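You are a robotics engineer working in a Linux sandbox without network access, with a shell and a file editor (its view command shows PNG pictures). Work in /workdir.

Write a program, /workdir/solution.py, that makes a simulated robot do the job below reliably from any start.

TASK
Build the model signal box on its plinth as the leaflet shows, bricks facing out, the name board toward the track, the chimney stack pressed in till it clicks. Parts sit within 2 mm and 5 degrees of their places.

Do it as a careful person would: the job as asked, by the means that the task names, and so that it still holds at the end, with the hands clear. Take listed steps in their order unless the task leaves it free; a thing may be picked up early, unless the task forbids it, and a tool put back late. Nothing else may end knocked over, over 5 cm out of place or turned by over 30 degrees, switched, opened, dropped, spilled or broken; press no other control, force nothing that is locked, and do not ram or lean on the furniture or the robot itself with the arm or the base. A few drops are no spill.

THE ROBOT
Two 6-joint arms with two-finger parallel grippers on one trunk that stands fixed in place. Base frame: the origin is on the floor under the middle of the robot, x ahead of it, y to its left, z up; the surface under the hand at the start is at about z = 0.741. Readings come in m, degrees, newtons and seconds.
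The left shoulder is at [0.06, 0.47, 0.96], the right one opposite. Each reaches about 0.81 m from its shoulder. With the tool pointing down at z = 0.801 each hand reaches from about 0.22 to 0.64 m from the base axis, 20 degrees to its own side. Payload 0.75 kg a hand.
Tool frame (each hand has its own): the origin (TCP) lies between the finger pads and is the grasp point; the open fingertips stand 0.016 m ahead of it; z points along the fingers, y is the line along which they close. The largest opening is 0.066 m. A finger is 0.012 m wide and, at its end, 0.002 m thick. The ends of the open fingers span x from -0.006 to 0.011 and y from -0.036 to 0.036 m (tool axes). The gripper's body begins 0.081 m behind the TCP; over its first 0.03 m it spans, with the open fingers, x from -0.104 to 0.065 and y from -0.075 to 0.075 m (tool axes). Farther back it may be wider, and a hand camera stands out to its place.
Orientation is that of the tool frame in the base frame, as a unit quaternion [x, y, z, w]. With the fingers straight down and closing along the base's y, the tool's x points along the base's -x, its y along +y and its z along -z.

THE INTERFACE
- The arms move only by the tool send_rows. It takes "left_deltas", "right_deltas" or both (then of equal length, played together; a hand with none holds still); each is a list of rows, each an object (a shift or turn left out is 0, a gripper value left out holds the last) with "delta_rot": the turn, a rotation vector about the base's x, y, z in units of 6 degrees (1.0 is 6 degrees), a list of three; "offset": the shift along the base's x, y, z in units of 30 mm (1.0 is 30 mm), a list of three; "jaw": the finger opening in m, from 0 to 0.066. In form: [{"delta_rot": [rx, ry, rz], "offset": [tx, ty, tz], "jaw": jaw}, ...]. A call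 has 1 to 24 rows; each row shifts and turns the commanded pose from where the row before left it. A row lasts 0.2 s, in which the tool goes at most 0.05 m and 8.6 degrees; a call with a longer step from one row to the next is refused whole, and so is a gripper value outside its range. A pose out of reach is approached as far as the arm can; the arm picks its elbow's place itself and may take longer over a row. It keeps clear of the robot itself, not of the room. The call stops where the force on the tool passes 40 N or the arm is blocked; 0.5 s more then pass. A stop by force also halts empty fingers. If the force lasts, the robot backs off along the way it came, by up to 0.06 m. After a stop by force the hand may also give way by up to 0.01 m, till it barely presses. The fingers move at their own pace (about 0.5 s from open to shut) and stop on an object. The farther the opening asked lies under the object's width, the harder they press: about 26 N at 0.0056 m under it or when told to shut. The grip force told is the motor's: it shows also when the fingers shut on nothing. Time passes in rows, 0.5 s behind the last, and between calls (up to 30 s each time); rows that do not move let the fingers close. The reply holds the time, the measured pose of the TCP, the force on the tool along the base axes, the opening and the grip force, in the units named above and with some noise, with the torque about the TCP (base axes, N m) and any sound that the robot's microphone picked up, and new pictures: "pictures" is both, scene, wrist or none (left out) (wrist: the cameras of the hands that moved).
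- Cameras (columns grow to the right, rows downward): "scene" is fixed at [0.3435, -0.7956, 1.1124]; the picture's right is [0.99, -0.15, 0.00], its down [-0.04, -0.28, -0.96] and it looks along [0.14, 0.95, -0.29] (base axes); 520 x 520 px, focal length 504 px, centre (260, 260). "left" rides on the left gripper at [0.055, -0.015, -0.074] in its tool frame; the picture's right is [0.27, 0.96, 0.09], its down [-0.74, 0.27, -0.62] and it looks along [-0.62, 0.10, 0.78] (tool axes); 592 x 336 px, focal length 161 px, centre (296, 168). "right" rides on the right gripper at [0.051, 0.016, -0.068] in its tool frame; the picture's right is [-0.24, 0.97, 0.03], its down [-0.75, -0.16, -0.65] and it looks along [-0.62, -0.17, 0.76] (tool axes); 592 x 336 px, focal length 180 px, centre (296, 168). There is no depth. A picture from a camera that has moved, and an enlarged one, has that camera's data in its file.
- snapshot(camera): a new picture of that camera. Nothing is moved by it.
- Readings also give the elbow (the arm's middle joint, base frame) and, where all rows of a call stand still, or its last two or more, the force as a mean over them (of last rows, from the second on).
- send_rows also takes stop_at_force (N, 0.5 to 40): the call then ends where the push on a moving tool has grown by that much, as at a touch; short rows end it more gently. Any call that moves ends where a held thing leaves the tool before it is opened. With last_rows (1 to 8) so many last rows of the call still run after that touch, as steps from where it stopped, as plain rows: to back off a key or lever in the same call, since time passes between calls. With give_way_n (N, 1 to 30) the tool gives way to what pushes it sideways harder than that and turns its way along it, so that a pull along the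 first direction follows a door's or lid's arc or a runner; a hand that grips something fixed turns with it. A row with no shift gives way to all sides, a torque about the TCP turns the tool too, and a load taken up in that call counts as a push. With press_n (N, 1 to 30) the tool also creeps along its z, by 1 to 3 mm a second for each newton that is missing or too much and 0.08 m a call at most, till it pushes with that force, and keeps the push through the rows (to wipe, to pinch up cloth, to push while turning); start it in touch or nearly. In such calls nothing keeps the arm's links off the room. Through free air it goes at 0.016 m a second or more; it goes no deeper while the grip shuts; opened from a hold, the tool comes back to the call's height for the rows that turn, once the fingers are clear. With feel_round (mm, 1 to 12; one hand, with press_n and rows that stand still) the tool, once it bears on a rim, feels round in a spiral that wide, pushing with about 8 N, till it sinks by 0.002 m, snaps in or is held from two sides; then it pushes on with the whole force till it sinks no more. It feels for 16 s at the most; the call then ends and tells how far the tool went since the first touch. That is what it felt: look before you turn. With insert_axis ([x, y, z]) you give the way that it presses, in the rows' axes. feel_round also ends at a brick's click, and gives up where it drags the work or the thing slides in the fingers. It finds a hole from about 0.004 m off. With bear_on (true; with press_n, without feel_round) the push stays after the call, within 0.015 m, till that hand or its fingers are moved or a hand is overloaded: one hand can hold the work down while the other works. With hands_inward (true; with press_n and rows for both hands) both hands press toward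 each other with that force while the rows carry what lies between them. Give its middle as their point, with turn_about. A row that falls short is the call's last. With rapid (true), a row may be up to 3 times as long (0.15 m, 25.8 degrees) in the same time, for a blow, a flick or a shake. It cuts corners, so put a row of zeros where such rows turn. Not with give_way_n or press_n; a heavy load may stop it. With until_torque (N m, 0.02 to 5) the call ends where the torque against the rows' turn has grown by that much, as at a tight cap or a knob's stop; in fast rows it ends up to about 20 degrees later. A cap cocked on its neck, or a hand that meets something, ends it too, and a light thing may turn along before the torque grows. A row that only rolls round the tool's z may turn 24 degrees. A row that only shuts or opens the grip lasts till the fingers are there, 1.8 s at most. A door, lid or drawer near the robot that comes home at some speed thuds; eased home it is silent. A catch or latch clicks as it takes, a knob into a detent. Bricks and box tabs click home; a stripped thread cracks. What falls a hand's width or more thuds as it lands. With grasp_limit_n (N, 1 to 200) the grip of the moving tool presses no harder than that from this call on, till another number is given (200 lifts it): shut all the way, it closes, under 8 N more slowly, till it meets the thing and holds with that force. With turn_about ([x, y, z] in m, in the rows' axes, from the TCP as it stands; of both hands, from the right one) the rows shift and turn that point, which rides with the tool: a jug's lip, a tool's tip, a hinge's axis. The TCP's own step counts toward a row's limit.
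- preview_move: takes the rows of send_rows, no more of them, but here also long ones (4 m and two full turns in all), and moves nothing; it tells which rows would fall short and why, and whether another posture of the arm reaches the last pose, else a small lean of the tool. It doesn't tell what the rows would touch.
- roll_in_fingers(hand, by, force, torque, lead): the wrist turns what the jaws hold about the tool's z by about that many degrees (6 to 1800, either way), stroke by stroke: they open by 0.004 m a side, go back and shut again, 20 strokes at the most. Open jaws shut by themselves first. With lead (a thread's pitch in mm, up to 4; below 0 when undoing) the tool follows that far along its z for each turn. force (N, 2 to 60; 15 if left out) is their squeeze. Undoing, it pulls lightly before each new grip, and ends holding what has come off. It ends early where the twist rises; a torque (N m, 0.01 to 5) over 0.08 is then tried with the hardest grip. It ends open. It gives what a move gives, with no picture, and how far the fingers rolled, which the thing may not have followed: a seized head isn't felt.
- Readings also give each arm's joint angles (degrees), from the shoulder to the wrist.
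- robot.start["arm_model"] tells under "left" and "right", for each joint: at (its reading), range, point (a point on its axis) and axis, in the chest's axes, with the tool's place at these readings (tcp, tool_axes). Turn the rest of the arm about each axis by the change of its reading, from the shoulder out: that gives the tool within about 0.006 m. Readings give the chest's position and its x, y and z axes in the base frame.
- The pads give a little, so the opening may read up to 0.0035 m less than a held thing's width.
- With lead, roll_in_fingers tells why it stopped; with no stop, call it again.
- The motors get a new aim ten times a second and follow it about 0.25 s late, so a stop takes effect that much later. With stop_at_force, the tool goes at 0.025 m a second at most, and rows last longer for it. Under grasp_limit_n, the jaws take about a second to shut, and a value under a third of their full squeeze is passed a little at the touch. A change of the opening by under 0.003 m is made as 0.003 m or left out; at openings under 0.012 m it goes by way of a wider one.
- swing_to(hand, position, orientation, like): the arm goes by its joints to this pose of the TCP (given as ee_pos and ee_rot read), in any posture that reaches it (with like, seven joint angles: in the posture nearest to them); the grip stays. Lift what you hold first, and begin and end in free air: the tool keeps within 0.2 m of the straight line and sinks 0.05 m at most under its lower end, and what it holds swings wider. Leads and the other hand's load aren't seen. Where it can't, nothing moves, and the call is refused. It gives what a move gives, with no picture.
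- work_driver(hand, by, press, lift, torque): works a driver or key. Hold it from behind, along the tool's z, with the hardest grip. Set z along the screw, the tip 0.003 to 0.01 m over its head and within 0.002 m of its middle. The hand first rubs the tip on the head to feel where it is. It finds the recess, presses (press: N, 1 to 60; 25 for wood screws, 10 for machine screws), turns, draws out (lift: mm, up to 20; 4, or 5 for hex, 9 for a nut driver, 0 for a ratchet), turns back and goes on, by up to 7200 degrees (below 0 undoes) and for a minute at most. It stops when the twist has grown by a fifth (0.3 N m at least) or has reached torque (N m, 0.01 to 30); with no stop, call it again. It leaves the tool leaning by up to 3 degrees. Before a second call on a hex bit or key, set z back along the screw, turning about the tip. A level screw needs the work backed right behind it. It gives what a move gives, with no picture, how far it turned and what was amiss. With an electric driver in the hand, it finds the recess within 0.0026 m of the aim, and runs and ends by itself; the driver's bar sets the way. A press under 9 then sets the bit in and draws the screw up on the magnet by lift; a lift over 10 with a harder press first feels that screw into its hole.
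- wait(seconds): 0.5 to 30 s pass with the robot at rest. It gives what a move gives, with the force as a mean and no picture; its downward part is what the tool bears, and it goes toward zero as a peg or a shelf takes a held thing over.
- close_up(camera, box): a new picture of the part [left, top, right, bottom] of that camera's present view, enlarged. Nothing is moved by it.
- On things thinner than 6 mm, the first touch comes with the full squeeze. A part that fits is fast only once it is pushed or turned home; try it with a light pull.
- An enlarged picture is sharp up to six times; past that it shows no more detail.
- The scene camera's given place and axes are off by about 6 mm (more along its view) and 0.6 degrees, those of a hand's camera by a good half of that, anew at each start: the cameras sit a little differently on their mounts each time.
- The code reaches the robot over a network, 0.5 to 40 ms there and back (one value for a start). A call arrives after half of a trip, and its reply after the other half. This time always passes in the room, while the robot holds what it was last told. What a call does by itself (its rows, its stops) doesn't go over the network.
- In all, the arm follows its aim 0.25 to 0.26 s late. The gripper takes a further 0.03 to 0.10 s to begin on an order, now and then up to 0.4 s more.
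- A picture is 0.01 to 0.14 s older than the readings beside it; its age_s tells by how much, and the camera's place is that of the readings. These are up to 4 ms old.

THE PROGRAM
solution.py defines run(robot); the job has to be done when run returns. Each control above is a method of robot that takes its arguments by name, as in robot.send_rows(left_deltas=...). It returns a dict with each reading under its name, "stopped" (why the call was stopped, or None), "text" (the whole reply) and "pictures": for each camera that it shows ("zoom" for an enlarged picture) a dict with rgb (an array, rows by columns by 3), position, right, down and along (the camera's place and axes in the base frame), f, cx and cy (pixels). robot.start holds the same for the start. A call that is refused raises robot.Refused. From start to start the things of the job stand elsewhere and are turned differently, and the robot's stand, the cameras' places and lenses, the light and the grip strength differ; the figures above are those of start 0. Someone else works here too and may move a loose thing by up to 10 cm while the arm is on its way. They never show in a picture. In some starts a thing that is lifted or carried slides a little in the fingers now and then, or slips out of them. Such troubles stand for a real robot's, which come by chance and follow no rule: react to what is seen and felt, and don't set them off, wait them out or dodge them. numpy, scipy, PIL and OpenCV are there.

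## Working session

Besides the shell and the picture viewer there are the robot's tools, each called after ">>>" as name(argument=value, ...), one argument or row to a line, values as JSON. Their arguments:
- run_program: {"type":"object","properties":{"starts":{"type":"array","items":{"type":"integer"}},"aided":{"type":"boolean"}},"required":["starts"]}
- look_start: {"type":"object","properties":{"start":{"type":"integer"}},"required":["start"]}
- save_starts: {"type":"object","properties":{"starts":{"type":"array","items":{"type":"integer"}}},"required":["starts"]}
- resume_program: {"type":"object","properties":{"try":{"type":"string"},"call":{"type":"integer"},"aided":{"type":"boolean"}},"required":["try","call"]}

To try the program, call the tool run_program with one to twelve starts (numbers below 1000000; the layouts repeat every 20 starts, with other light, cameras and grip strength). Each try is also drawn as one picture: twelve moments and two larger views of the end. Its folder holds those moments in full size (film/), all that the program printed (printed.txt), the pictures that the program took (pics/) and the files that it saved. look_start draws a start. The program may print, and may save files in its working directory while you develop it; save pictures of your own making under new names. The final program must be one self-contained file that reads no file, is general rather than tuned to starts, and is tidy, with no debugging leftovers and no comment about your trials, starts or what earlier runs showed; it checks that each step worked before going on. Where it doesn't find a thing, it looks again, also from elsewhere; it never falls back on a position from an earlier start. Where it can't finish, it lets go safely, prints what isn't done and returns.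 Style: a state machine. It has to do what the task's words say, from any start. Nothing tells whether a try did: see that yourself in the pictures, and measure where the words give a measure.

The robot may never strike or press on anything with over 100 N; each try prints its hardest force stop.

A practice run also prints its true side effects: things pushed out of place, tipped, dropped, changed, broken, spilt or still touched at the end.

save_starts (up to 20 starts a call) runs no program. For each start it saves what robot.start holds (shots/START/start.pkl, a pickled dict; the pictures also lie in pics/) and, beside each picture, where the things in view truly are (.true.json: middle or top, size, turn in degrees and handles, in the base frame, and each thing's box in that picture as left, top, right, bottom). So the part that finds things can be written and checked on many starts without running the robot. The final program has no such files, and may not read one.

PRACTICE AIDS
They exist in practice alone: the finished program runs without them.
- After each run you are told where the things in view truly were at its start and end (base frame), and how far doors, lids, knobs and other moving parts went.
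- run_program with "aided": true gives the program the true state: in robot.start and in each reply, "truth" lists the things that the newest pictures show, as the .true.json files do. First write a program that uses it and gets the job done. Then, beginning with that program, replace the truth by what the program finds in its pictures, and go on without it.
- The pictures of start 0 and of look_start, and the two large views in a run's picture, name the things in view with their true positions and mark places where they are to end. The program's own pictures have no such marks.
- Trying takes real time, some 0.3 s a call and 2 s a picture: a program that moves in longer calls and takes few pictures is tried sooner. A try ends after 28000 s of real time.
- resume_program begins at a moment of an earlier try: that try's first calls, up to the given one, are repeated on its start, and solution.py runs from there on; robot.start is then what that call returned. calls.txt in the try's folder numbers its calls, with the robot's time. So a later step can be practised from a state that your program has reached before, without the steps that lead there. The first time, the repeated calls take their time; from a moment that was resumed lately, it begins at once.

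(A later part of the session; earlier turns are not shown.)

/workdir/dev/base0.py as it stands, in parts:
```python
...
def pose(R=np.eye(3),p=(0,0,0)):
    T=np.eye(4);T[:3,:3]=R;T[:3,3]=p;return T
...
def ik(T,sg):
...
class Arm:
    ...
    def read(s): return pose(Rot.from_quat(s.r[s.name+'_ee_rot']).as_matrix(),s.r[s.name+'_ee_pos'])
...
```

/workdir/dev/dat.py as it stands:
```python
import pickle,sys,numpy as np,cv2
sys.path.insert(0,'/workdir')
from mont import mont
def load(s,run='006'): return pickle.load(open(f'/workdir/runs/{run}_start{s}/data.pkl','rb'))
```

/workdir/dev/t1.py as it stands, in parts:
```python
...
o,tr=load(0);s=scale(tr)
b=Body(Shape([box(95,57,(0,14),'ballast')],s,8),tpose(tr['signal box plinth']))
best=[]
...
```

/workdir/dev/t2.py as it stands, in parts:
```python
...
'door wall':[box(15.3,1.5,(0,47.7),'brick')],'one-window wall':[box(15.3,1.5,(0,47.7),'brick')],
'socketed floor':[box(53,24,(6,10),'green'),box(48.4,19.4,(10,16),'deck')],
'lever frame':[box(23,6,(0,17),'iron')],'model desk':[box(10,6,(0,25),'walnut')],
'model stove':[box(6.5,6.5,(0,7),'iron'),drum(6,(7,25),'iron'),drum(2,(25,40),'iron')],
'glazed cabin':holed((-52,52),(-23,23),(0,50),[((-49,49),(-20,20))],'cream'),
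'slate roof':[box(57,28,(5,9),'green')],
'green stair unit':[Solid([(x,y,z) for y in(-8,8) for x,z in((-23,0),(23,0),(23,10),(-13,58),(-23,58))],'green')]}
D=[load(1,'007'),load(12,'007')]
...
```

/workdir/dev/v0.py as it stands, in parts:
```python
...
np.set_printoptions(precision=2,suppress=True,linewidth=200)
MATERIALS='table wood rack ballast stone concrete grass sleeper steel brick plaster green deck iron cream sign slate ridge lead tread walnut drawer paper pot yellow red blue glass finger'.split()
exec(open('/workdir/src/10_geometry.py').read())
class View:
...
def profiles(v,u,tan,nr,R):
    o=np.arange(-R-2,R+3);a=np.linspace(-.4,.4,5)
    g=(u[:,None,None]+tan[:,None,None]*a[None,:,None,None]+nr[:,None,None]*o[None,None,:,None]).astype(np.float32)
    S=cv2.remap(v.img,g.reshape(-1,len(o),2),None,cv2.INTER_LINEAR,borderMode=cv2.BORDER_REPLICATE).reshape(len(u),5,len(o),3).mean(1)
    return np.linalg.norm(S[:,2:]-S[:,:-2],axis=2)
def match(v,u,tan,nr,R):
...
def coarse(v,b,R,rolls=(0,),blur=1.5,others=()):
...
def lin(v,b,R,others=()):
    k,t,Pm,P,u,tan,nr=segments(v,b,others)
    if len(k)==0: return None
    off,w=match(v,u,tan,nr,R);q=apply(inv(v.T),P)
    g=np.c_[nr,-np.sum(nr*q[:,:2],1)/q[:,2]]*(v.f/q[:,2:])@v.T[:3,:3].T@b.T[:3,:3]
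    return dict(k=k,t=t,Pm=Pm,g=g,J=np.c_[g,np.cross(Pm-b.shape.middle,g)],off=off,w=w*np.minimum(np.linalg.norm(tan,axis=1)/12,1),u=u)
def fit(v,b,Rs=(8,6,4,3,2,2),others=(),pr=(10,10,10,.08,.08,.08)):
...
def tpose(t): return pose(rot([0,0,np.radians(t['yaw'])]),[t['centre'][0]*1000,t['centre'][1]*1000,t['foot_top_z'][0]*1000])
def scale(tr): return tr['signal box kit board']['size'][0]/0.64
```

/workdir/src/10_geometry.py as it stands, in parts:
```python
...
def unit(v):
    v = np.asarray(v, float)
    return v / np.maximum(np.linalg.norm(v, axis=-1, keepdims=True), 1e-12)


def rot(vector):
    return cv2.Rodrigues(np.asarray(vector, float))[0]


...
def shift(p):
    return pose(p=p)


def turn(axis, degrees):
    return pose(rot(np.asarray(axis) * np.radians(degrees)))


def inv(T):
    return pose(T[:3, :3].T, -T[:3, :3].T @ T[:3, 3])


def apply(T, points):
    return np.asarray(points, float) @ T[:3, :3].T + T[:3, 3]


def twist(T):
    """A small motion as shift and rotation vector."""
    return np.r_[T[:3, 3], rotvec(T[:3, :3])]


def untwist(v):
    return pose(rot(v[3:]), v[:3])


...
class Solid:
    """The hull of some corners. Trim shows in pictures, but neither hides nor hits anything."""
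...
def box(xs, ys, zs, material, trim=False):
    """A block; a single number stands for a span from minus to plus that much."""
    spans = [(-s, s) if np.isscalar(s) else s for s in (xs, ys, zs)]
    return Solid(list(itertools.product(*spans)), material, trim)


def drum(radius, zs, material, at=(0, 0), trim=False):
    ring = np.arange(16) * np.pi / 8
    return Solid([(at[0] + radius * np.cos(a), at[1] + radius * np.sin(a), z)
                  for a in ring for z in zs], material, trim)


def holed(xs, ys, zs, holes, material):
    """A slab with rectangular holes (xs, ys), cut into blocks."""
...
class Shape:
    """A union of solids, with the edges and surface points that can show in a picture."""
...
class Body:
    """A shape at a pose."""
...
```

View /tmp/a.png

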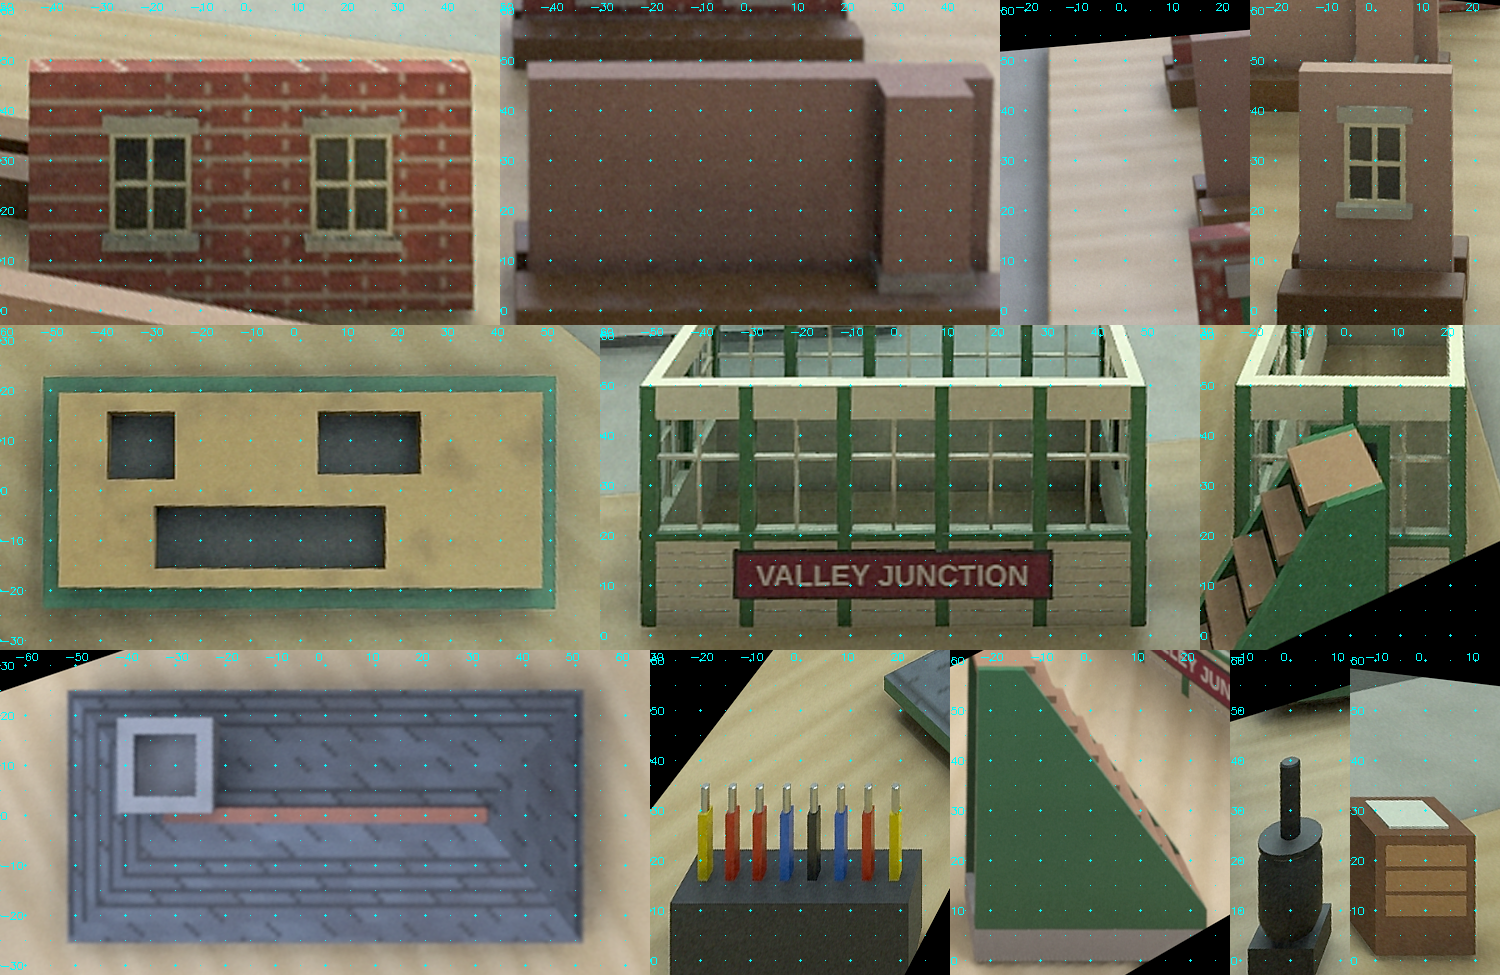

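```bash
cd /workdir; cat > src/20_kit.py <<'E'


# ---------------------------------------------------------------------------------------------
# The kit at its full size. Each part has x along the track, y away from it and z up from its foot.
# ---------------------------------------------------------------------------------------------

BOX_X, BOX_Y, GROUND = -22, 13, 14     # middle of the building and top of the plinth
PIT = ((31.5, 78.5), (4.5, 21.5))
STOVE_SOCKET, DESK_SOCKET = ((-39, -25), (2, 16)), ((3.5, 24.5), (3, 16))
LEVER_SOCKET = ((-29.5, 17.5), (-16, -3))
CHIMNEY_SOCKET = ((-38.3, -25.7), (3.7, 16.3))


def mirrored(span):
    return (-span[1], -span[0]), span


def board_solids():
    solids = [box(320, (-102, 188), (-11, 0), 'wood')]
    for x, y, half in ((-195, -32, 15), (-275, -32, 15), (-235, 48, 40), (-235, 118, 40)):
        solids += [box((x - half, x + half), np.add(y, rail), (0, 9), 'rack') for rail in mirrored((2, 8))]
    return solids


def plinth_solids():
    solids = [box(95, 57, (0, 8), 'stone'), *holed((-95, 95), (-57, 57), (8, GROUND), [PIT], 'ballast'),
              box(95, (42, 57), (GROUND, GROUND + 0.2), 'grass'),
              box((-63, 19), (-3, 29), (GROUND, GROUND + 0.1), 'concrete')]
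    pier = (((41, 44.9), (12, 15.9)), ((41, 44.9), (20.1, 24)), ((44.9, 53), (15.9, 24)),
            ((49.1, 53), (12, 15.9)))
    solids += [box(np.add(BOX_X, x), np.add(BOX_Y, y), (GROUND, 62), 'brick')
               for xs, ys in pier for x in mirrored(xs) for y in mirrored(ys)]
    solids += [box((x - 1.5, x + 1.5), (-53, -23), (GROUND, 15), 'sleeper', True)
               for x in -93 + 190 / 23 * np.arange(23)]
    return solids + [box(95, (y - 0.45, y + 0.45), (15, 17), 'steel', True) for y in (-46.7, -29.3)]


def window(x, z, half):
    panes = [box(np.add(x, xs), (-1.9, -1.8), np.add(z, zs), 'iron')
             for xs in mirrored((0.5, half - 1.2)) for zs in mirrored((0.5, half + 1))]
    stones = [box((x - half - 1.5, x + half + 1.5), (-2.6, -1.5), zs, 'stone', True)
              for zs in ((z - half - 4, z - half - 2.2), (z + half + 2.4, z + half + 5.2))]
    return [box((x - half, x + half), (-1.8, -1.5), (z - half - 2.2, z + half + 2.4), 'cream'),
            *panes, *stones]


def wall_solids(half, *fittings):
    return [box(half, 1.5, (0, 47.7), 'brick'), box(half - 4, (1.5, 1.6), (0, 47.7), 'plaster'), *fittings]


def floor_solids():
    sockets = [STOVE_SOCKET, DESK_SOCKET, LEVER_SOCKET]
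    return [box(40.5, 15.5, (0, 6), 'shade'), box(53, 24, (6, 10), 'green'),
            *holed((-48.5, 48.5), (-19.5, 19.5), (10, 16), sockets, 'deck'),
            *(box(*socket, (10, 10.1), 'iron') for socket in sockets)]


def cabin_solids():
    solids = []
    for zs, material in (((0, 18), 'cream'), ((18, 20), 'green'), ((43.5, 50), 'cream')):
        solids += holed((-52, 52), (-23, 23), zs, [((-49, 49), (-20, 20))], material)
    for ys in mirrored((20, 23.02)):
        solids += [box((x - 1.5, x + 1.5), ys, (0, 49.8), 'green') for x in (-30, -10, 10, 30)]
    for xs in mirrored((49, 52.02)):
        solids += [box(xs, ys, (0, 49.8), 'green') for ys in (1.5, *mirrored((20, 23.02)))]
    return solids + [box(32, (-24, -23), (6, 16), 'sign', True), box((52, 52.6), 8, (2, 42), 'green', True)]


def roof_solids():
    slopes = [(x, y, 9) for x in (-57, 57) for y in (-28, 28)] + [(-32, 0, 26), (32, 0, 26)]
    return [box(48.5, 19.5, (0, 5), 'shade'), box(57, 28, (5, 9), 'green'), Solid(slopes, 'slate'),
            box(33, 1.5, (25, 27), 'ridge'),
            *holed((-41.5, -22.5), (0.5, 19.5), (12, 33), [CHIMNEY_SOCKET], 'lead')]


def stair_solids():
    outline = ((-23, 6), (23, 6), (23, 10), (-13, 58), (-23, 58))
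    solids = [box(23, 8, (0, 6), 'stone'), box((-23, -12), 6.5, (56.5, 58), 'tread')]
    solids += [Solid([(x, y, z) for x, z in outline for y in ys], 'green') for ys in mirrored((6.5, 8))]
    flight = ((22, 6), (22.9, 10), (-12.2, 56.8), (-17, 56.8))
    return solids + [Solid([(x, y, z) for x, z in flight for y in (-6.5, 6.5)], 'tread')]


def lever_solids():
    solids = [box(23, 6, (0, 17), 'iron')]
    colours = 'yellow red red blue iron blue red yellow'.split()
    for x, colour in zip(np.linspace(-19, 19, 8), colours):
        solids += [box((x - 1.1, x + 1.1), 1.2, (17, 30), colour),
                   box((x - 0.7, x + 0.7), 0.7, (30, 35), 'steel')]
    return solids


def desk_solids():
    drawers = [box(8, ys, (z, z + 4.2), 'drawer') for ys in mirrored((6, 6.2)) for z in (9, 14, 19)]
    return [box(10, 6, (0, 25), 'walnut'), box(6, 4.5, (25, 25.3), 'paper'), *drawers]


def stove_solids():
    return [box(6.5, 6.5, (0, 7), 'iron'), drum(6, (7, 25), 'iron'), drum(1.8, (25, 40), 'iron')]


def chimney_solids():
    shaft = [(x * h, y * h, z) for x in (-1, 1) for y in (-1, 1) for h, z in ((5, 0), (6, 1), (6, 23))]
    return [Solid(shaft, 'stack'), box(7, 7, (23, 25.5), 'stone'), drum(2.6, (25.5, 33), 'pot')]


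SOLIDS = {
    'board': board_solids,
    'plinth': plinth_solids,
    'flue wall': lambda: wall_solids(44.3, box((26, 42), (-6, -1.5), (12, 47.7), 'brick')),
    'two-window wall': lambda: wall_solids(44.3, *window(-20, 25.5, 8), *window(20, 25.5, 8)),
    'door wall': lambda: wall_solids(15.3, box(8, (-1.8, -1.5), (0, 36), 'green'),
                                     box(10, (-2.6, -1.5), (36, 40), 'stone', True)),
    'one-window wall': lambda: wall_solids(15.3, *window(0, 29.5, 6)),
    'floor': floor_solids,
    'stairs': stair_solids,
    'desk': desk_solids,
    'stove': stove_solids,
    'lever frame': lever_solids,
    'cabin': cabin_solids,
    'roof': roof_solids,
    'chimney': chimney_solids,
}
E
cd dev; sed -i "s/glass finger'/glass finger shade stack'/" v0.py; cat > t3.py <<'E'
from v0 import *
import collections
exec(open('/workdir/src/20_kit.py').read())
TN={'floor':'socketed floor','stairs':'green stair unit','desk':'model desk','stove':'model stove','cabin':'glazed cabin','roof':'slate roof','chimney':'brick chimney stack','plinth':'signal box plinth','board':'signal box plinth'}
D=[load(1,'007'),load(12,'007')]+[load(s) for s in (0,7,13,18)]
def dims(items,sym=(0,0)):
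    keys={};rows=[]
    for i,(v,bs,s,oth) in enumerate(items):
      for bi,b in enumerate(bs):
        m=lin(v,b,3,[o for o in (*bs,*oth) if o is not b])
        if m is None: continue
        m['J']=np.c_[m['g'],np.cross(m['Pm']-bs[0].shape.middle,m['g'])]
        for j in np.flatnonzero(m['w']>0.15):
            e=b.shape.ends[m['k'][j]]/s;co=collections.defaultdict(float);nn=b.shape.normals[m['k'][j]]
            rnd=(np.abs(nn[:,:2]).min(1)>0.05).any()
            for end,wt in zip(e,(1-m['t'][j],m['t'][j])):
                if rnd: co['r',round(np.hypot(*end[:2]),1)]+=wt*s*m['g'][j,:2]@unit(end[:2])
                for ax in ((2,) if rnd else range(3)): co['xyz'[ax],round(end[ax],1)]+=wt*s*m['g'][j,ax]
            co={keys.setdefault(k,len(keys)):c for k,c in co.items() if abs(c)>0.03}
            rows.append((i,m['J'][j],co,m['off'][j],m['w'][j]))
    import scipy.sparse as sp
    n=len(items)*6;A=sp.lil_matrix((len(rows),n+len(keys)))
    for r,(i,J,co,_,_) in enumerate(rows):
        A[r,i*6:i*6+6]=J
        for k,c in co.items(): A[r,n+k]=c
    A=A.tocsr();y=np.array([r[3] for r in rows]);w0=np.array([r[4] for r in rows]);x=np.zeros(A.shape[1])
    pr=np.r_[np.tile([1e-2]*3+[1]*3,len(items)),np.ones(len(keys))*0.3];sh=items[0][1][0].shape;s=items[0][2]
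    for (ax,val),k in keys.items():
        if ax in'xyz' and min(abs(val-b['xyz'.index(ax)]/s) for b in (sh.low,sh.high))<0.06 and (ax!='y' or val<0 or sh.high[1]>3): pr[n+k]=1e4
    for it in range(6):
        r=y-A@x;w=w0/(1+(r/0.5)**2);H=(A.T@sp.diags(w)@A).toarray()+np.diag(pr);x=np.linalg.solve(H,A.T@(w*y))
    sd=np.sqrt(np.diag(np.linalg.inv(H)))*0.5
    print('  med res',np.median(abs(r)).round(2),' '.join(f"{ax}{val}>{val+x[n+k]:.2f}" for (ax,val),k in sorted(keys.items()) if sd[n+k]<0.13 and abs(x[n+k])>0.07))
ims=[]
for n in sys.argv[1:]:
    t=TN.get(n,n);items=[];qs=[]
    for o,tr in D:
        s=scale(tr);b=Body(Shape(SOLIDS['plinth' if n=='board' else n](),s,8),tpose(tr[t]))
        bd=Body(Shape(board_solids(),s,30),tpose(tr['signal box plinth']))
        for p in o:
            if p['tag']==t and n!='board' or n=='plinth' and p['tag'] in('wide','plinth') or n=='board' and p['tag'] in('wide','all'):
                v=View(p);oth=[bd] if 'wall' in n else []
                if n=='chimney':
                    best=(-1,)
                    for k in range(4):
                        v=View(p);b2=Body(b.shape,shift(np.array(tr[t]['centre'])*1000)@turn(Z,tr[t]['yaw']+90*k)@turn(Y,87.5)@shift(-b.shape.middle))
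                        best=max(best,(coarse(v,b2,90,(-6,-3,0,3,6),2),v,b2),key=lambda x:x[0])
                    _,v,b=best
                elif p['tag']=='plinth': v.T=last.T
                elif p['tag'] in('wide','all'): coarse(v,b,25,(-6,-3,0,3,6),1)
                else: coarse(v,b,90,(-6,-3,0,3,6),2,oth)
                q=fit(v,b,(3,2,2,2) if p['tag'] in('wide','all') else (6,5,4,3,2,2),others=oth);last=v
                if n=='board':
                    q=fit(v,bd,(3,2,2))
                    if q>0.7: items.append((v,[bd,b],s,[]))
                elif p['tag']!='wide':
                    qs.append(q)
                    if q>0.55: items.append((v,[b],s,oth))
    print(n,np.array(qs[:18]));dims(items)
    pickle.dump(items,open(f'/tmp/items_{n}.pkl','wb'))
E
export OMP_NUM_THREADS=1; time python3 t3.py plinth board 'flue wall' 'two-window wall' 'door wall' 'one-window wall' floor stairs desk stove 'lever frame' cabin roof chimney
```

```text
plinth [0.61 0.72 0.36 0.96 0.56 0.66 0.76 0.79 0.45 0.66 0.44 0.6  0.69 0.52 0.23 0.53 0.79 0.54]
  med res 0.22 x-94.5>-94.58 x-91.5>-91.36 x-83.2>-83.07 x-75.0>-74.93 x-66.7>-66.63 x-63.0>-63.10 x-28.4>-28.47 x-20.2>-20.28 x-11.9>-11.99 x-3.6>-3.71 x-0.6>-0.67 x4.6>4.48 x7.6>7.51 x12.9>12.75 x15.9>15.80 x21.2>21.04 x22.9>22.82 x24.2>24.08 x29.4>29.22 x31.5>32.18 x32.4>32.27 x37.7>37.50 x40.7>40.55 x45.9>45.68 x48.9>48.75 x54.2>53.95 x57.2>57.04 x62.5>62.25 x65.5>65.33 x70.7>70.44 x73.7>73.52 x78.5>78.82 x79.0>78.73 x82.0>81.81 x87.2>86.90 x90.2>90.00 y-47.2>-47.38 y-46.2>-46.03 y-29.8>-29.94 y-28.8>-28.56 y-7.1>-6.96 y4.5>4.62 y21.5>21.29 y28.9>28.99 y29.0>29.12 z8.0>8.24 z14.0>14.27 z14.2>13.65 z15.0>14.58 z17.0>16.45
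board []
  med res 0.24 y-47.2>-47.83 y-46.2>-45.79 y-29.8>-30.43 y-28.8>-28.38 y-23.0>-23.21 y-3.0>-3.26 y1.0>0.72 y25.0>25.30 y29.0>29.13 y42.0>42.17 y57.0>56.90
flue wall [0.45 0.57 0.49 0.5  0.51 0.57 0.65 0.82 0.63 0.58 0.51 0.69 0.72 0.72 0.55 0.65]
  med res 0.28 x26.0>26.14 x42.0>42.08 y-1.5>-1.66 y1.5>1.84
two-window wall [0.64 0.65 0.44 0.51 0.86 0.67 0.52 0.48 0.56 0.76 0.92 0.65 0.71 0.55 0.64 0.42]
  med res 0.33 x-28.0>-28.13 x-12.0>-11.73 x28.0>28.43 y-2.6>-2.51 y-1.8>-1.63 y1.5>1.86 y1.6>1.93 z13.5>13.11 z35.9>35.27 z38.7>38.95
door wall [0.91 0.86 0.66 0.77 0.91 0.53 0.97 0.48 0.41 0.42 0.34 0.74 0.68 0.59 0.54 0.53]
  med res 0.19 x-11.3>-11.39 x-10.0>-10.30 x10.0>10.12 x11.3>11.46 y-2.6>-2.49 y-1.8>-1.93 y1.5>1.67 y1.6>1.77 z36.0>35.82
one-window wall [0.83 0.52 0.6  0.73 0.58 0.79 0.36 0.88 0.52 0.52 0.23 0.7  0.44 0.61 0.67 0.52]
  med res 0.19 x-7.5>-7.68 x-6.0>-6.18 x6.0>6.11 y-1.8>-1.90 y1.5>1.82 y1.6>1.98 z19.5>19.05 z21.3>20.86 z37.9>37.63 z40.7>40.95
floor [0.82 0.96 0.93 0.81 0.55 0.8  0.48 0.83 0.85 0.71 0.78 0.64 0.94 0.96 0.92 0.83]
  med res 0.19 x-48.5>-48.66 x-39.0>-38.78 x-29.5>-29.33 x-25.0>-25.24 x3.5>3.79 x17.5>17.25 x24.5>24.27 x48.5>48.65 y-19.5>-19.62 y-16.0>-15.72 y-3.0>-3.21 y2.0>2.31 y3.0>3.30 y16.0>15.71 y19.5>19.66 z10.1>10.31
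stairs [0.68 0.93 0.94 0.76 0.65 0.64 0.64 0.48 0.84 0.62 0.82 0.8  0.87 0.71 0.72 0.65]
  med res 0.3 x-13.0>-13.25 x-12.0>-11.31 z6.0>6.19 z10.0>10.24
desk [0.96 0.68 0.73 0.95 0.81 0.85 0.63 0.58 0.88 0.05 0.81 0.98 0.82 0.94 0.82 0.4 ]
  med res 0.16 x-8.0>-8.07 x-6.0>-6.12 x6.0>6.13 x8.0>8.09 y-4.5>-4.23 y4.5>4.15 z9.0>8.89 z23.2>23.29 z25.3>25.51
stove [0.69 0.77 0.55 0.83 0.72 0.69 0.65 0.76 0.57 0.65 0.62 0.62 0.71 0.87 0.82 0.86]
  med res 0.33 r1.8>1.88 r6.0>6.19 z7.0>6.91
lever frame [0.88 0.86 0.87 0.47 0.59 0.65 0.64 0.46 0.78 0.49 0.59 0.63 0.25 0.9  0.76 0.81]
  med res 0.31 x-20.1>-19.88 x-19.7>-19.59 x-18.3>-18.39 x-17.9>-18.02 x-14.7>-14.48 x-12.9>-12.98 x-12.5>-12.65 x-9.2>-9.01 x-7.4>-7.50 x-7.0>-7.12 x-3.8>-3.61 x-2.0>-2.08 x-1.6>-1.74 x1.6>1.81 x3.4>3.32 x3.8>3.60 x7.0>7.19 x8.8>8.70 x9.2>9.04 x12.5>12.69 x14.3>14.21 x14.7>14.54 x19.7>19.62 x20.1>19.94 y0.7>0.56 z17.0>16.86
cabin [0.62 0.69 0.68 0.49 0.61 0.52 0.45 0.65 0.61 0.55 0.53 0.74 0.64 0.71 0.76 0.72]
  med res 0.41 x-49.0>-48.85 x-32.0>-32.09 x-28.5>-28.81 x-11.5>-11.42 x-8.5>-8.72 x8.5>8.61 x11.5>11.41 x28.5>28.76 x32.0>32.71 x49.0>48.84 x52.6>52.15 y-20.0>-19.83 y-1.5>-1.40 y1.5>1.41 y8.0>8.08 y20.0>19.90 z6.0>5.80 z16.0>15.88 z20.0>19.85 z42.0>41.92 z43.5>42.94
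roof [0.85 0.71 0.77 0.55 0.76 0.88 0.79 0.84 0.87 0.74 0.73 0.64 0.76 0.73 0.77 0.71]
  med res 0.17 x-25.7>-25.92 x-22.5>-22.59 y0.5>0.40 y16.3>16.19 z5.0>5.78 z9.0>9.74 z25.0>25.11 z27.0>27.77
chimney [0.64 0.77 0.66 0.66 0.56 0.69 0.51 0.62 0.77 0.32 0.51 0.71 0.75 0.62 0.54 0.87]
  med res 0.25 x-5.0>-4.81 x5.0>5.31 y-5.0>-4.92 z1.0>0.87 z23.0>22.58 z25.5>25.29
real	1m52.212s
user	1m48.702s
sys	0m2.660s
```

```bash
cd /workdir; python3 - <<'E'
s=open('src/20_kit.py').read()
for a,b in [("((31.5, 78.5), (4.5, 21.5))","((32.2, 78.8), (4.7, 21.3))"),
("((-39, -25), (2, 16)), ((3.5, 24.5), (3, 16))","((-38.8, -25.2), (2.2, 15.8)), ((3.7, 24.3), (3.2, 15.8))"),
("((-29.5, 17.5), (-16, -3))","((-29.3, 17.3), (-15.8, -3.2))"),("((-38.3, -25.7), (3.7, 16.3))","((-38.2, -25.8), (3.8, 16.2))"),
("-93 + 190 / 23 *","-93 + 8.25 *"),("(GROUND, 15), 'sleeper'","(GROUND, 14.6), 'sleeper'"),("(y - 0.45, y + 0.45), (15, 17)","(y - 0.5, y + 0.5), (14.6, 16.3)"),
("(-46.7, -29.3)","(-46.75, -29.25)"),
("box(6, 4.5, (25, 25.3)","box(6, 4, (25, 25.3)"),("drum(1.8,","drum(2,"),("(43.5, 50)","(43, 50)"),
("(x, y, 9) for","(x, y, 9.7) for"),("box(48.5, 19.5, (0, 5), 'shade'), box(57, 28, (5, 9)","box(48.7, 19.7, (0, 6), 'shade'), box(57, 28, (6, 9.7)"),("(25, 27), 'ridge'","(25.2, 27.7), 'ridge'"),
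("(-48.5, 48.5), (-19.5, 19.5)","(-48.7, 48.7), (-19.7, 19.7)"),("x - 1.1, x + 1.1","x - 1, x + 1"),("(6, 23))","(6, 22.7))"),("(23, 25.5)","(22.7, 25.2)"),("(25.5, 33)","(25.2, 33)")]:
    assert a in s,a;s=s.replace(a,b)
open('src/20_kit.py','w').write(s)
s=open('dev/v0.py').read()
s=s.replace("S=cv2.remap(v.img,","S=cv2.remap(np.exp(v.img),").replace("return np.linalg.norm(S[:,2:]-S[:,:-2],axis=2)","return np.linalg.norm((S[:,2:]-S[:,:-2])/S.mean(1,keepdims=True),axis=2)")
open('dev/v0.py','w').write(s)
E
cd dev; export OMP_NUM_THREADS=1; (python3 t3.py plinth 'flue wall' 'two-window wall' 'door wall' 'one-window wall' floor stairs desk stove cabin roof chimney | grep -v '^[a-z]' > /tmp/t3.txt &) ; cat > t4.py <<'E'
from v0 import *
import base0
exec(open('/workdir/src/20_kit.py').read())
out={}
for st in (0,7,13,18):
    o,tr=load(st);s=scale(tr);T=tpose(tr['signal box plinth'])
    b=Body(Shape([x for x in plinth_solids() if x.paint or not x.trim],s,8),T);b2=Body(Shape(plinth_solids(),s,8),T)
    for i,p in enumerate(o):
        if p['tag']=='wide':
            v=View(p);coarse(v,b,25,(-6,-3,0,3,6),1);fit(v,b,(3,3,2,2,2));z=View(o[i+1]);z.T=v.T;fit(z,b,(5,4,3,2));q=fit(z,b2,(2,2))
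            if q>0.7: out.setdefault((st,p['cam']),[]).append(dict(T=z.T,T0=z.T0,read=p['read'],cmd=p['cmd'],q=p['q'],fit=q,plinth=T))
    for h in('left','right'): print(st,h,np.array([x['fit'] for x in out[st,h]]))
pickle.dump(out,open('cal.pkl','wb'))
E
python3 t4.py; sleep 45; cat /tmp/t3.txt
```

```text
0 left [0.95 0.92 0.91 0.9  0.92 0.95 0.94 0.97 0.98 0.98 0.88 0.91 0.98 0.92 0.96 0.92 0.92 0.97 0.92 0.98 0.96 0.86]
0 right [0.97 0.9  0.94 0.99 0.88 0.94 0.96 0.76 0.89 0.88 0.98 0.96 0.92 0.89 0.91 0.97 0.95 0.87 0.9  0.98 0.94 0.91 0.9 ]
7 left [0.92 0.94 0.87 0.91 0.94 0.91 0.96 0.73 0.91 0.99 0.95 0.96 0.94 0.91 0.93 0.82 0.92 0.9  0.91 0.95 0.94 0.89 0.91]
7 right [0.93 0.93 0.9  0.87 0.91 0.9  0.96 0.92 0.94 0.91 0.88 0.93 0.89 0.91 0.93 0.95 0.86 0.93 0.94 0.95 0.95 0.91]
13 left [0.93 0.97 0.96 0.91 0.94 0.95 0.89 0.95 0.97 0.99 0.91 0.93 0.93 0.97 0.92 0.92 0.92 0.98 0.92 0.99 0.97 0.95 0.93]
13 right [0.98 0.89 0.91 0.96 0.95 0.97 0.98 0.98 0.85 0.93 0.97 0.94 0.97 0.89 0.93 0.93]
18 left [0.94 0.93 0.94 0.84 0.95 0.95 0.9  0.93 0.94 0.93 0.91 0.94 0.87 0.97 0.94 0.87 0.95 0.89 0.93]
18 right [0.9  0.94 0.91 0.93 0.97 0.94 0.91 0.83 0.94 0.9  0.98 0.73 0.9  0.93 0.93 0.89 0.94]
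```

```bash
cd /workdir/dev; export OMP_NUM_THREADS=1; cat > t5.py <<'E'
from v0 import *
import base0
from scipy.optimize import least_squares
C=pickle.load(open('cal.pkl','rb'))
def mm(T): T=T.copy();T[:3,3]*=1000;return T
def chain(q,sg):
    R1=rot(Z*sg*q[0]);S=np.array([60,-sg*470,960.]);e=S+R1@rot(Y*(q[1]+base0.A0))@Z*305.85
    R3=R1@rot(Y*(q[1]+q[2]-np.pi/2));w=e+R3[:,0]*300;R4=R3@rot(X*sg*q[3]);R=R4@rot(Y*q[4])@rot(X*sg*q[5])@base0.RT
    ax=np.array([Z*sg,R1[:,1],R1[:,1],R3[:,0]*sg,R4[:,1],R[:,2]*sg]);pts=np.array([S,S,e,w,w,w])
    T=pose(R,w+R[:,2]*199.7)
    ms=[(0.8,(S+e)/2+(e-S)*.17,1),(0.7,(e+w)/2+(w-e)*.15,2),(0.75,apply(T,[-5,0,-105]),5)]
    tau=np.array([sum(np.cross(p-pts[j],-Z*m*9.81)@ax[j] for m,p,last in ms if j<=last) for j in range(6)])/1000
    return T,tau
for (st,h),L in C.items():
    sg=1 if h=='right' else -1
    M=[inv(mm(x['read']))@x['T0'] for x in L];M0=M[0]@untwist(np.mean([twist(inv(M[0])@m) for m in M],0))
    def ikm(T): T=T.copy();T[:3,3]/=1000;return base0.ik(T,sg)
    L=[x for x in L if ikm(x['T0']@inv(M0)) is not None]
    Q=np.array([ikm(x['T0']@inv(M0)) for x in L]);Qc=np.array([base0.ik(x['cmd'],sg) for x in L]);tau=np.array([chain(q,sg)[1] for q in Q])
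    c=L[0]['plinth'][:3,3];lag=Qc-Q
    def model(p):
        out=[]
        for i,x in enumerate(L):
            q=Q[i]+p[:6]+p[6:12]*tau[i]+p[25:31]*np.tanh(tau[i]/0.05)+p[31:37]*np.sign(lag[i]-np.median(lag,0))
            Tm=x['T'].copy();Tm[:3,3]=c+(Tm[:3,3]-c)*(1+p[24]);Tm=shift(c)@untwist(p[18:24])@shift(-c)@Tm@inv(M0@untwist(p[12:18]))
            out.append((chain(q,sg)[0],Tm,q))
        return out
    def res(p,sig): return np.r_[np.concatenate([twist(inv(a)@b)*[1,1,1,200,200,200] for a,b,_ in model(p)])/0.5,p/sig]
    for name,k,bl,dr in (('off',1e-9,1e-9,1e-9),('sag',.03,1e-9,1e-9),('all',.03,.02,.01)):
        sig=np.r_[[.05]*6,[k]*6,[3]*3,[.006]*3,[.5]*3,1e-5,1e-5,.006,.001,[bl]*6,[dr]*6]
        r=least_squares(lambda u:res(u*sig,sig),np.zeros(37),loss='soft_l1',max_nfev=8);p=r.x*sig;e=r.fun[:-37].reshape(-1,6)*0.5
        print(st,h,name,len(L),'rms',np.median(abs(e),0)*1.48)
    print('   off',np.degrees(p[:6]),'sag/Nm',np.degrees(p[6:12]),'mount',p[12:15],np.degrees(p[15:18]),'\n   play',np.degrees(p[25:31]),'dir',np.degrees(p[31:37]),'lag',np.degrees(lag.mean(0)),np.degrees(lag.std(0)))
E
python3 t5.py
```

```text
0 left off 22 rms [1.01 0.74 0.53 0.73 0.65 0.72]
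0 left sag 22 rms [0.57 0.55 0.59 0.67 0.61 0.71]
0 left all 22 rms [0.39 0.37 0.81 0.63 0.69 0.5 ]
   off [ 0.02  0.2   0.75 -0.85  0.95 -1.89] sag/Nm [-0.    0.03 -0.4  -0.1   0.12 -0.01] mount [-1.08 -3.51 -5.06] [ 0.03 -0.05  0.01] 
   play [-0.    0.03  0.12  0.04  0.11 -0.14] dir [-0.02  0.   -0.05 -0.03 -0.   -0.07] lag [-0.13 -0.43 -0.08  0.56 -0.78 -0.32] [0.33 1.02 1.37 0.98 1.3  0.75]
0 right off 23 rms [4.52 2.34 2.47 0.75 0.69 0.79]
0 right sag 23 rms [6.44 4.02 0.74 6.73 6.83 6.1 ]
0 right all 23 rms [6.41 3.98 0.72 6.8  6.7  6.15]
   off [-0.28 -0.04  0.07 -0.02  0.34  0.34] sag/Nm [-0.   -0.06  0.09  0.01  0.01  0.  ] mount [-0.08  0.14  0.05] [-0. -0.  0.] 
   play [ 0.   -0.01  0.01  0.01  0.02  0.  ] dir [ 0.01  0.01 -0.01 -0.01  0.   -0.  ] lag [-0.04 -1.06  0.97 -0.11 -1.53  0.09] [0.34 1.19 1.27 1.09 1.47 0.89]
7 left off 23 rms [0.6  0.64 0.55 0.44 0.53 0.7 ]
7 left sag 23 rms [ 2.1   0.9   1.13  0.78  0.77 10.23]
7 left all 23 rms [ 2.07  0.68  1.06  0.71  0.46 10.25]
   off [-0.25 -0.2  -0.02  0.69  0.38  2.36] sag/Nm [ 0.   -0.02 -0.    0.07  0.01  0.  ] mount [-0.08  0.54  0.27] [-0.02  0.01 -0.03] 
   play [ 0.   -0.03 -0.    0.14  0.04  0.01] dir [ 0.   -0.01  0.02 -0.05 -0.04  0.  ] lag [ 0.13 -1.11  0.93 -0.48 -1.28  0.48] [0.36 1.22 1.48 1.84 1.42 1.87]
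7 right off 21 rms [1.24 0.93 1.4  0.76 0.48 1.64]
7 right sag 21 rms [ 1.9   1.4   2.07  8.91 11.97 29.53]
7 right all 21 rms [ 1.8   1.42  2.03  8.88 11.94 29.57]
   off [-0.19 -0.05  0.03  0.33  0.03  0.2 ] sag/Nm [ 0.   -0.08  0.03  0.01  0.    0.  ] mount [ 0.02  0.   -0.02] [-0. -0.  0.] 
   play [ 0.   -0.01  0.    0.02 -0.    0.  ] dir [-0.    0.01  0.   -0.   -0.   -0.  ] lag [ 0.02 -1.24  1.   -0.16 -1.65 -0.  ] [0.33 1.14 1.53 0.86 1.32 0.63]
13 left off 23 rms [1.58 0.47 1.03 0.77 1.55 0.91]
13 left sag 23 rms [ 4.96  1.07  0.81  1.68  3.   13.26]
13 left all 23 rms [ 4.6   0.79  0.66  1.73  3.03 13.26]
   off [ 0.16  0.04  0.01 -0.4   0.18 -0.36] sag/Nm [-0.    0.03  0.02 -0.   -0.   -0.  ] mount [ 0.05 -0.07 -0.07] [-0. -0.  0.] 
   play [-0.    0.01  0.   -0.    0.01 -0.  ] dir [-0.03 -0.01 -0.01  0.01  0.01 -0.  ] lag [ 0.   -0.82  0.36  0.08 -0.95  0.14] [0.34 1.02 1.29 0.87 1.12 0.55]
13 right off 16 rms [3.22 7.64 0.42 0.91 1.59 0.92]
13 right sag 16 rms [4.45 8.15 2.31 2.76 3.79 1.84]
13 right all 16 rms [ 3.01 11.71  1.87  7.03 11.78 28.26]
   off [-1.02 -0.07 -0.05  2.28 -0.07  1.39] sag/Nm [ 0.    0.04 -0.06  0.05  0.01 -0.  ] mount [-0.57 -0.15 -0.09] [ 0.01 -0.03  0.01] 
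   play [-0.   -0.01 -0.01  0.14  0.01 -0.  ] dir [-0.16  0.08 -0.07  0.05  0.04 -0.  ] lag [-0.19 -0.91  0.89  0.42 -1.37 -0.13] [0.41 1.29 1.91 1.23 1.69 0.98]
18 left off 19 rms [1.25 1.34 0.62 0.78 0.92 0.62]
18 left sag 19 rms [1.94 4.5  0.57 3.2  3.77 1.54]
18 left all 19 rms [1.85 3.88 0.77 2.98 3.42 1.51]
   off [ 1.3  -0.05 -0.13 -2.47  0.32 -0.43] sag/Nm [-0.    0.   -0.11  0.06  0.03 -0.  ] mount [-0.38 -0.29 -0.31] [ 0.   -0.01  0.01] 
   play [ 0.   -0.01 -0.02  0.1   0.08 -0.02] dir [ 0.03 -0.03  0.03 -0.01  0.02  0.03] lag [ 0.05 -0.33 -0.37  0.2  -0.34 -0.14] [0.34 0.75 0.71 0.86 0.71 0.59]
18 right off 16 rms [1.07 0.88 0.52 0.48 0.55 1.06]
18 right sag 16 rms [ 1.96  1.74  1.77 10.52  7.99  5.46]
18 right all 16 rms [2.79 1.67 1.22 9.69 7.18 4.65]
   off [ 0.22  0.02 -0.15  0.55 -0.31  0.28] sag/Nm [-0.    0.07 -0.19 -0.   -0.02 -0.  ] mount [-0.03 -0.01  0.03] [-0. -0.  0.] 
   play [-0.    0.   -0.02  0.   -0.05 -0.  ] dir [-0. -0.  0.  0.  0.  0.] lag [ 0.16 -0.98  0.67 -0.68 -1.46  0.75] [0.41 1.04 1.46 1.78 1.75 1.77]
```

```bash
cd /workdir/dev; export OMP_NUM_THREADS=1; python3 - <<'E'
s=open('t5.py').read()
s=s.replace("r=least_squares(lambda u:res(u*sig,sig),np.zeros(37),loss='soft_l1',max_nfev=8);p=r.x*sig;e=r.fun[:-37].reshape(-1,6)*0.5","""u=np.zeros(37)
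        for it in range(3):
            r0=res(u*sig,sig);J=np.array([(res((u+d*0.01)*sig,sig)-r0)/0.01 for d in np.eye(37)]).T;w=np.ones(len(r0))
            for _ in range(8):
                du=-np.linalg.solve(J.T*w@J,J.T@(w*r0));w[:-37]=1/(1+((r0+J@du)[:-37]/2)**2)
            u+=du
        p=u*sig;e=res(p,sig)[:-37].reshape(-1,6)*0.5""")
s=s.replace("(('off',1e-9,1e-9,1e-9),","(").replace(",'lag',np.degrees(lag.mean(0)),np.degrees(lag.std(0))","")
s+="""
print(np.c_[np.degrees(lag),np.degrees(Q)[:,2],[1000*(x['cmd'][:3,3]-x['read'][:3,3]) for x in L]].round(1))
"""
open('t5.py','w').write(s)
E
python3 t5.py; cat /tmp/t3.txt
```

```text
0 left sag 22 rms [0.48 0.42 0.55 0.62 0.61 0.74]
0 left all 22 rms [0.44 0.37 0.76 0.58 0.63 0.48]
   off [ 0.02  0.07  0.65 -0.84  0.86 -1.88] sag/Nm [ 0.    0.03 -0.29  0.    0.35 -0.  ] mount [-1.1  -3.68 -4.94] [ 0.04 -0.05  0.01] 
   play [ 0.    0.01  0.1   0.06  0.06 -0.12] dir [-0.02 -0.   -0.05 -0.03 -0.01 -0.05]
0 right sag 23 rms [0.37 0.58 0.31 0.4  0.43 0.68]
0 right all 23 rms [0.45 0.44 0.38 0.31 0.41 0.66]
   off [-0.14  0.45  0.23 -0.8   1.95  2.11] sag/Nm [ 0.   -0.   -0.28  0.65  0.34 -0.04] mount [-1.39  6.48  0.41] [ 0.04 -0.04  0.01] 
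   play [ 0.    0.06  0.04 -0.06 -0.   -0.12] dir [-0.04 -0.02  0.01  0.03  0.05 -0.06]
7 left sag 23 rms [0.44 0.63 0.48 0.43 0.4  0.69]
7 left all 23 rms [0.51 0.45 0.44 0.4  0.49 0.41]
   off [-0.09 -0.24 -1.84  0.39  0.45  4.65] sag/Nm [ 0.   -0.    0.56  0.4   0.15 -0.04] mount [-0.4   2.28  0.64] [-0.09 -0.08 -0.15] 
   play [ 0.   -0.04 -0.29  0.12 -0.01 -0.29] dir [-0.02 -0.02 -0.   -0.04 -0.02 -0.08]
7 right sag 21 rms [0.48 0.29 0.39 0.51 0.53 0.56]
7 right all 21 rms [0.44 0.31 0.36 0.56 0.61 0.52]
   off [-1.25 -0.61  0.8   3.55 -0.59  4.71] sag/Nm [ 0.    0.03 -0.13  0.34 -0.04 -0.04] mount [ 0.75  2.08 -4.36] [ 0.02 -0.16 -0.05] 
   play [ 0.   -0.09  0.13 -0.    0.02 -0.38] dir [ 0.    0.01  0.02 -0.01  0.01  0.07]
13 left sag 23 rms [0.44 0.34 0.82 0.51 0.45 0.72]
13 left all 23 rms [0.6  0.31 0.47 0.47 0.46 0.54]
   off [ 0.28  0.33  0.41 -0.97  1.15 -2.62] sag/Nm [ 0.    0.03 -0.37  0.19  1.16  0.06] mount [ 1.43 -3.59 -0.86] [-0.32 -0.04 -0.02] 
   play [ 0.    0.05  0.07  0.08 -0.06  0.3 ] dir [-0.04 -0.03 -0.09 -0.07 -0.08 -0.06]
13 right sag 16 rms [0.61 0.5  0.25 0.35 0.36 0.4 ]
13 right all 16 rms [0.5  0.53 0.33 0.31 0.3  0.31]
   off [-1.89 -0.41 -0.22  5.15  0.33  5.19] sag/Nm [ 0.    0.    0.21  0.25 -1.05 -0.01] mount [-7.2  -2.88  1.09] [ 0.31 -0.2   0.06] 
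   play [ 0.   -0.06 -0.03 -0.05 -0.09 -0.03] dir [-0.02 -0.   -0.01  0.04  0.12  0.03]
18 left sag 19 rms [0.42 0.41 0.33 0.4  0.38 0.15]
18 left all 19 rms [0.34 0.35 0.39 0.33 0.46 0.17]
   off [ 1.39  0.19 -0.19 -3.43  0.21  0.06] sag/Nm [ 0.    0.01 -0.06  0.02  0.37 -0.01] mount [-3.63 -1.48 -4.33] [-0.28  0.05  0.11] 
   play [ 0.    0.03 -0.03  0.07 -0.   -0.16] dir [-0.03 -0.02 -0.05 -0.07 -0.04 -0.03]
18 right sag 16 rms [0.52 0.52 0.37 0.36 0.54 0.52]
18 right all 16 rms [0.57 0.43 0.38 0.41 0.45 0.53]
   off [-0.34 -0.79 -1.41  2.74 -1.79 -1.05] sag/Nm [ 0.   -0.01  0.8   1.06 -0.27 -0.05] mount [-2.26 -3.69  4.81] [0.03 0.22 0.21] 
   play [ 0.   -0.11 -0.22 -0.05 -0.66 -0.2 ] dir [-0.02  0.01  0.03  0.06  0.06  0.02]
[[  0.2  -0.    1.   -2.   -0.9   2.   52.9   2.5   1.1  -1.1]
 [  0.7  -2.1   1.6  -1.7  -1.4   1.8  70.   -3.    0.1  13.3]
 [  0.4  -1.4  -0.2  -0.9  -0.2   0.5  43.1  -0.3   1.3  15.2]
 [ -0.6  -1.2  -0.5   1.6  -0.7  -0.8  65.8   3.5   4.5  15.2]
 [ -0.5   0.8  -1.6   1.    0.6  -0.6  45.2   2.1   1.6   0.4]
 [ -0.1  -0.7  -1.1   1.1   0.9  -1.   70.   -0.9   4.4  14.6]
 [  0.4  -2.6   1.5  -0.3  -2.6  -0.8  67.1   1.2   3.1  17.2]
 [  0.3  -0.9   2.3  -0.7  -3.8   0.3  70.   -0.5   2.9  -0.1]
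 [ -0.1   0.8  -1.3   1.2   0.7  -0.5  46.9   0.2   2.9   0.8]
 [ -0.2  -3.    3.3   0.5  -4.   -0.5  60.7   0.3   0.9  13.2]
 [  0.8  -0.6   0.1  -4.7  -0.5   5.4 101.3  -0.5   3.    7.8]
 [  0.8  -0.2   0.3  -1.2  -1.5   1.3  74.   -2.    4.5   0.7]
 [  0.5  -1.4   1.8  -3.   -3.8   2.9  96.9   0.5   2.9   9.1]
 [ -0.2  -0.8   1.9   1.4  -2.9  -1.2  53.   -0.    3.8   0.5]
 [ -0.2  -0.7  -0.8  -0.1   0.5   0.4  82.7   2.7   1.9  11.9]
 [  0.3  -1.9   2.5  -3.1  -3.8   2.8  87.8   0.4   2.   10.6]]
  med res 0.19 x-94.5>-94.65 x-91.5>-91.31 x-83.2>-83.01 x-75.0>-74.89 x-66.9>-66.79 x-66.8>-66.65 x-58.5>-58.37 x-50.2>-50.09 x-42.0>-41.90 x-33.8>-33.71 x-25.5>-25.41 x-17.2>-17.11 x-9.0>-8.91 x-0.8>-0.71 x7.5>7.58 x15.8>15.88 x22.9>22.82 x32.2>32.28 x48.8>48.87 x54.0>53.92 x57.0>57.07 x62.2>62.12 x65.3>65.41 x70.5>70.41 x73.5>73.58 x78.8>78.72 x81.8>81.87 x87.0>86.89 x90.0>90.07 y-47.2>-47.28 y-46.2>-46.10 y-29.8>-29.93 y4.7>4.59 z8.0>8.13 z14.0>14.22 z14.1>14.02 z14.2>13.58 z14.6>14.45
  med res 0.26 x-40.3>-40.23 y-1.5>-1.65 y1.5>1.90
  med res 0.28 x-28.0>-28.13 x-12.0>-11.79 y1.5>1.90 y1.6>1.88 z13.5>13.00 z15.3>15.08 z35.9>35.33 z38.7>38.81
  med res 0.16 x-11.3>-11.40 x-10.0>-10.22 x10.0>10.09 y-1.8>-1.91 y1.5>1.68 y1.6>1.77 z36.0>36.07 z40.0>40.15
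  med res 0.17 x-7.5>-7.69 x-6.0>-6.15 x6.0>6.10 y-1.8>-1.95 y1.5>1.86 y1.6>1.98 z19.5>19.01 z21.3>21.04 z37.9>37.65 z40.7>40.94
  med res 0.13 
  med res 0.26 x-13.0>-13.32 x-12.0>-11.39 z6.0>6.16 z10.0>10.41
  med res 0.14 x-6.0>-6.07 x6.0>6.08 y-4.0>-4.14 y6.2>6.09 z9.0>8.89 z13.2>13.12 z14.0>13.93 z18.2>18.11 z25.3>25.51
  med res 0.29 r6.0>6.25
  med res 0.39 x-49.0>-48.88 x-32.0>-32.21 x-31.5>-31.67 x-28.5>-28.77 x-8.5>-8.70 x28.5>28.71 x31.5>31.61 x32.0>32.74 x49.0>48.86 x52.6>52.20 y-20.0>-19.89 y-1.5>-1.41 y8.0>8.10 y20.0>19.92 z6.0>6.24 z16.0>15.79 z49.8>49.89
  med res 0.12 x-48.7>-47.85 x-38.2>-38.28 y-19.7>-19.06 y3.8>3.68 y19.5>19.40 z6.0>5.91 z9.7>9.88 z27.7>27.82
  med res 0.26 x-5.0>-4.83 x5.0>5.16 x6.0>6.19 y5.0>4.90 z1.0>0.93 z22.7>22.38 z25.2>25.03
```

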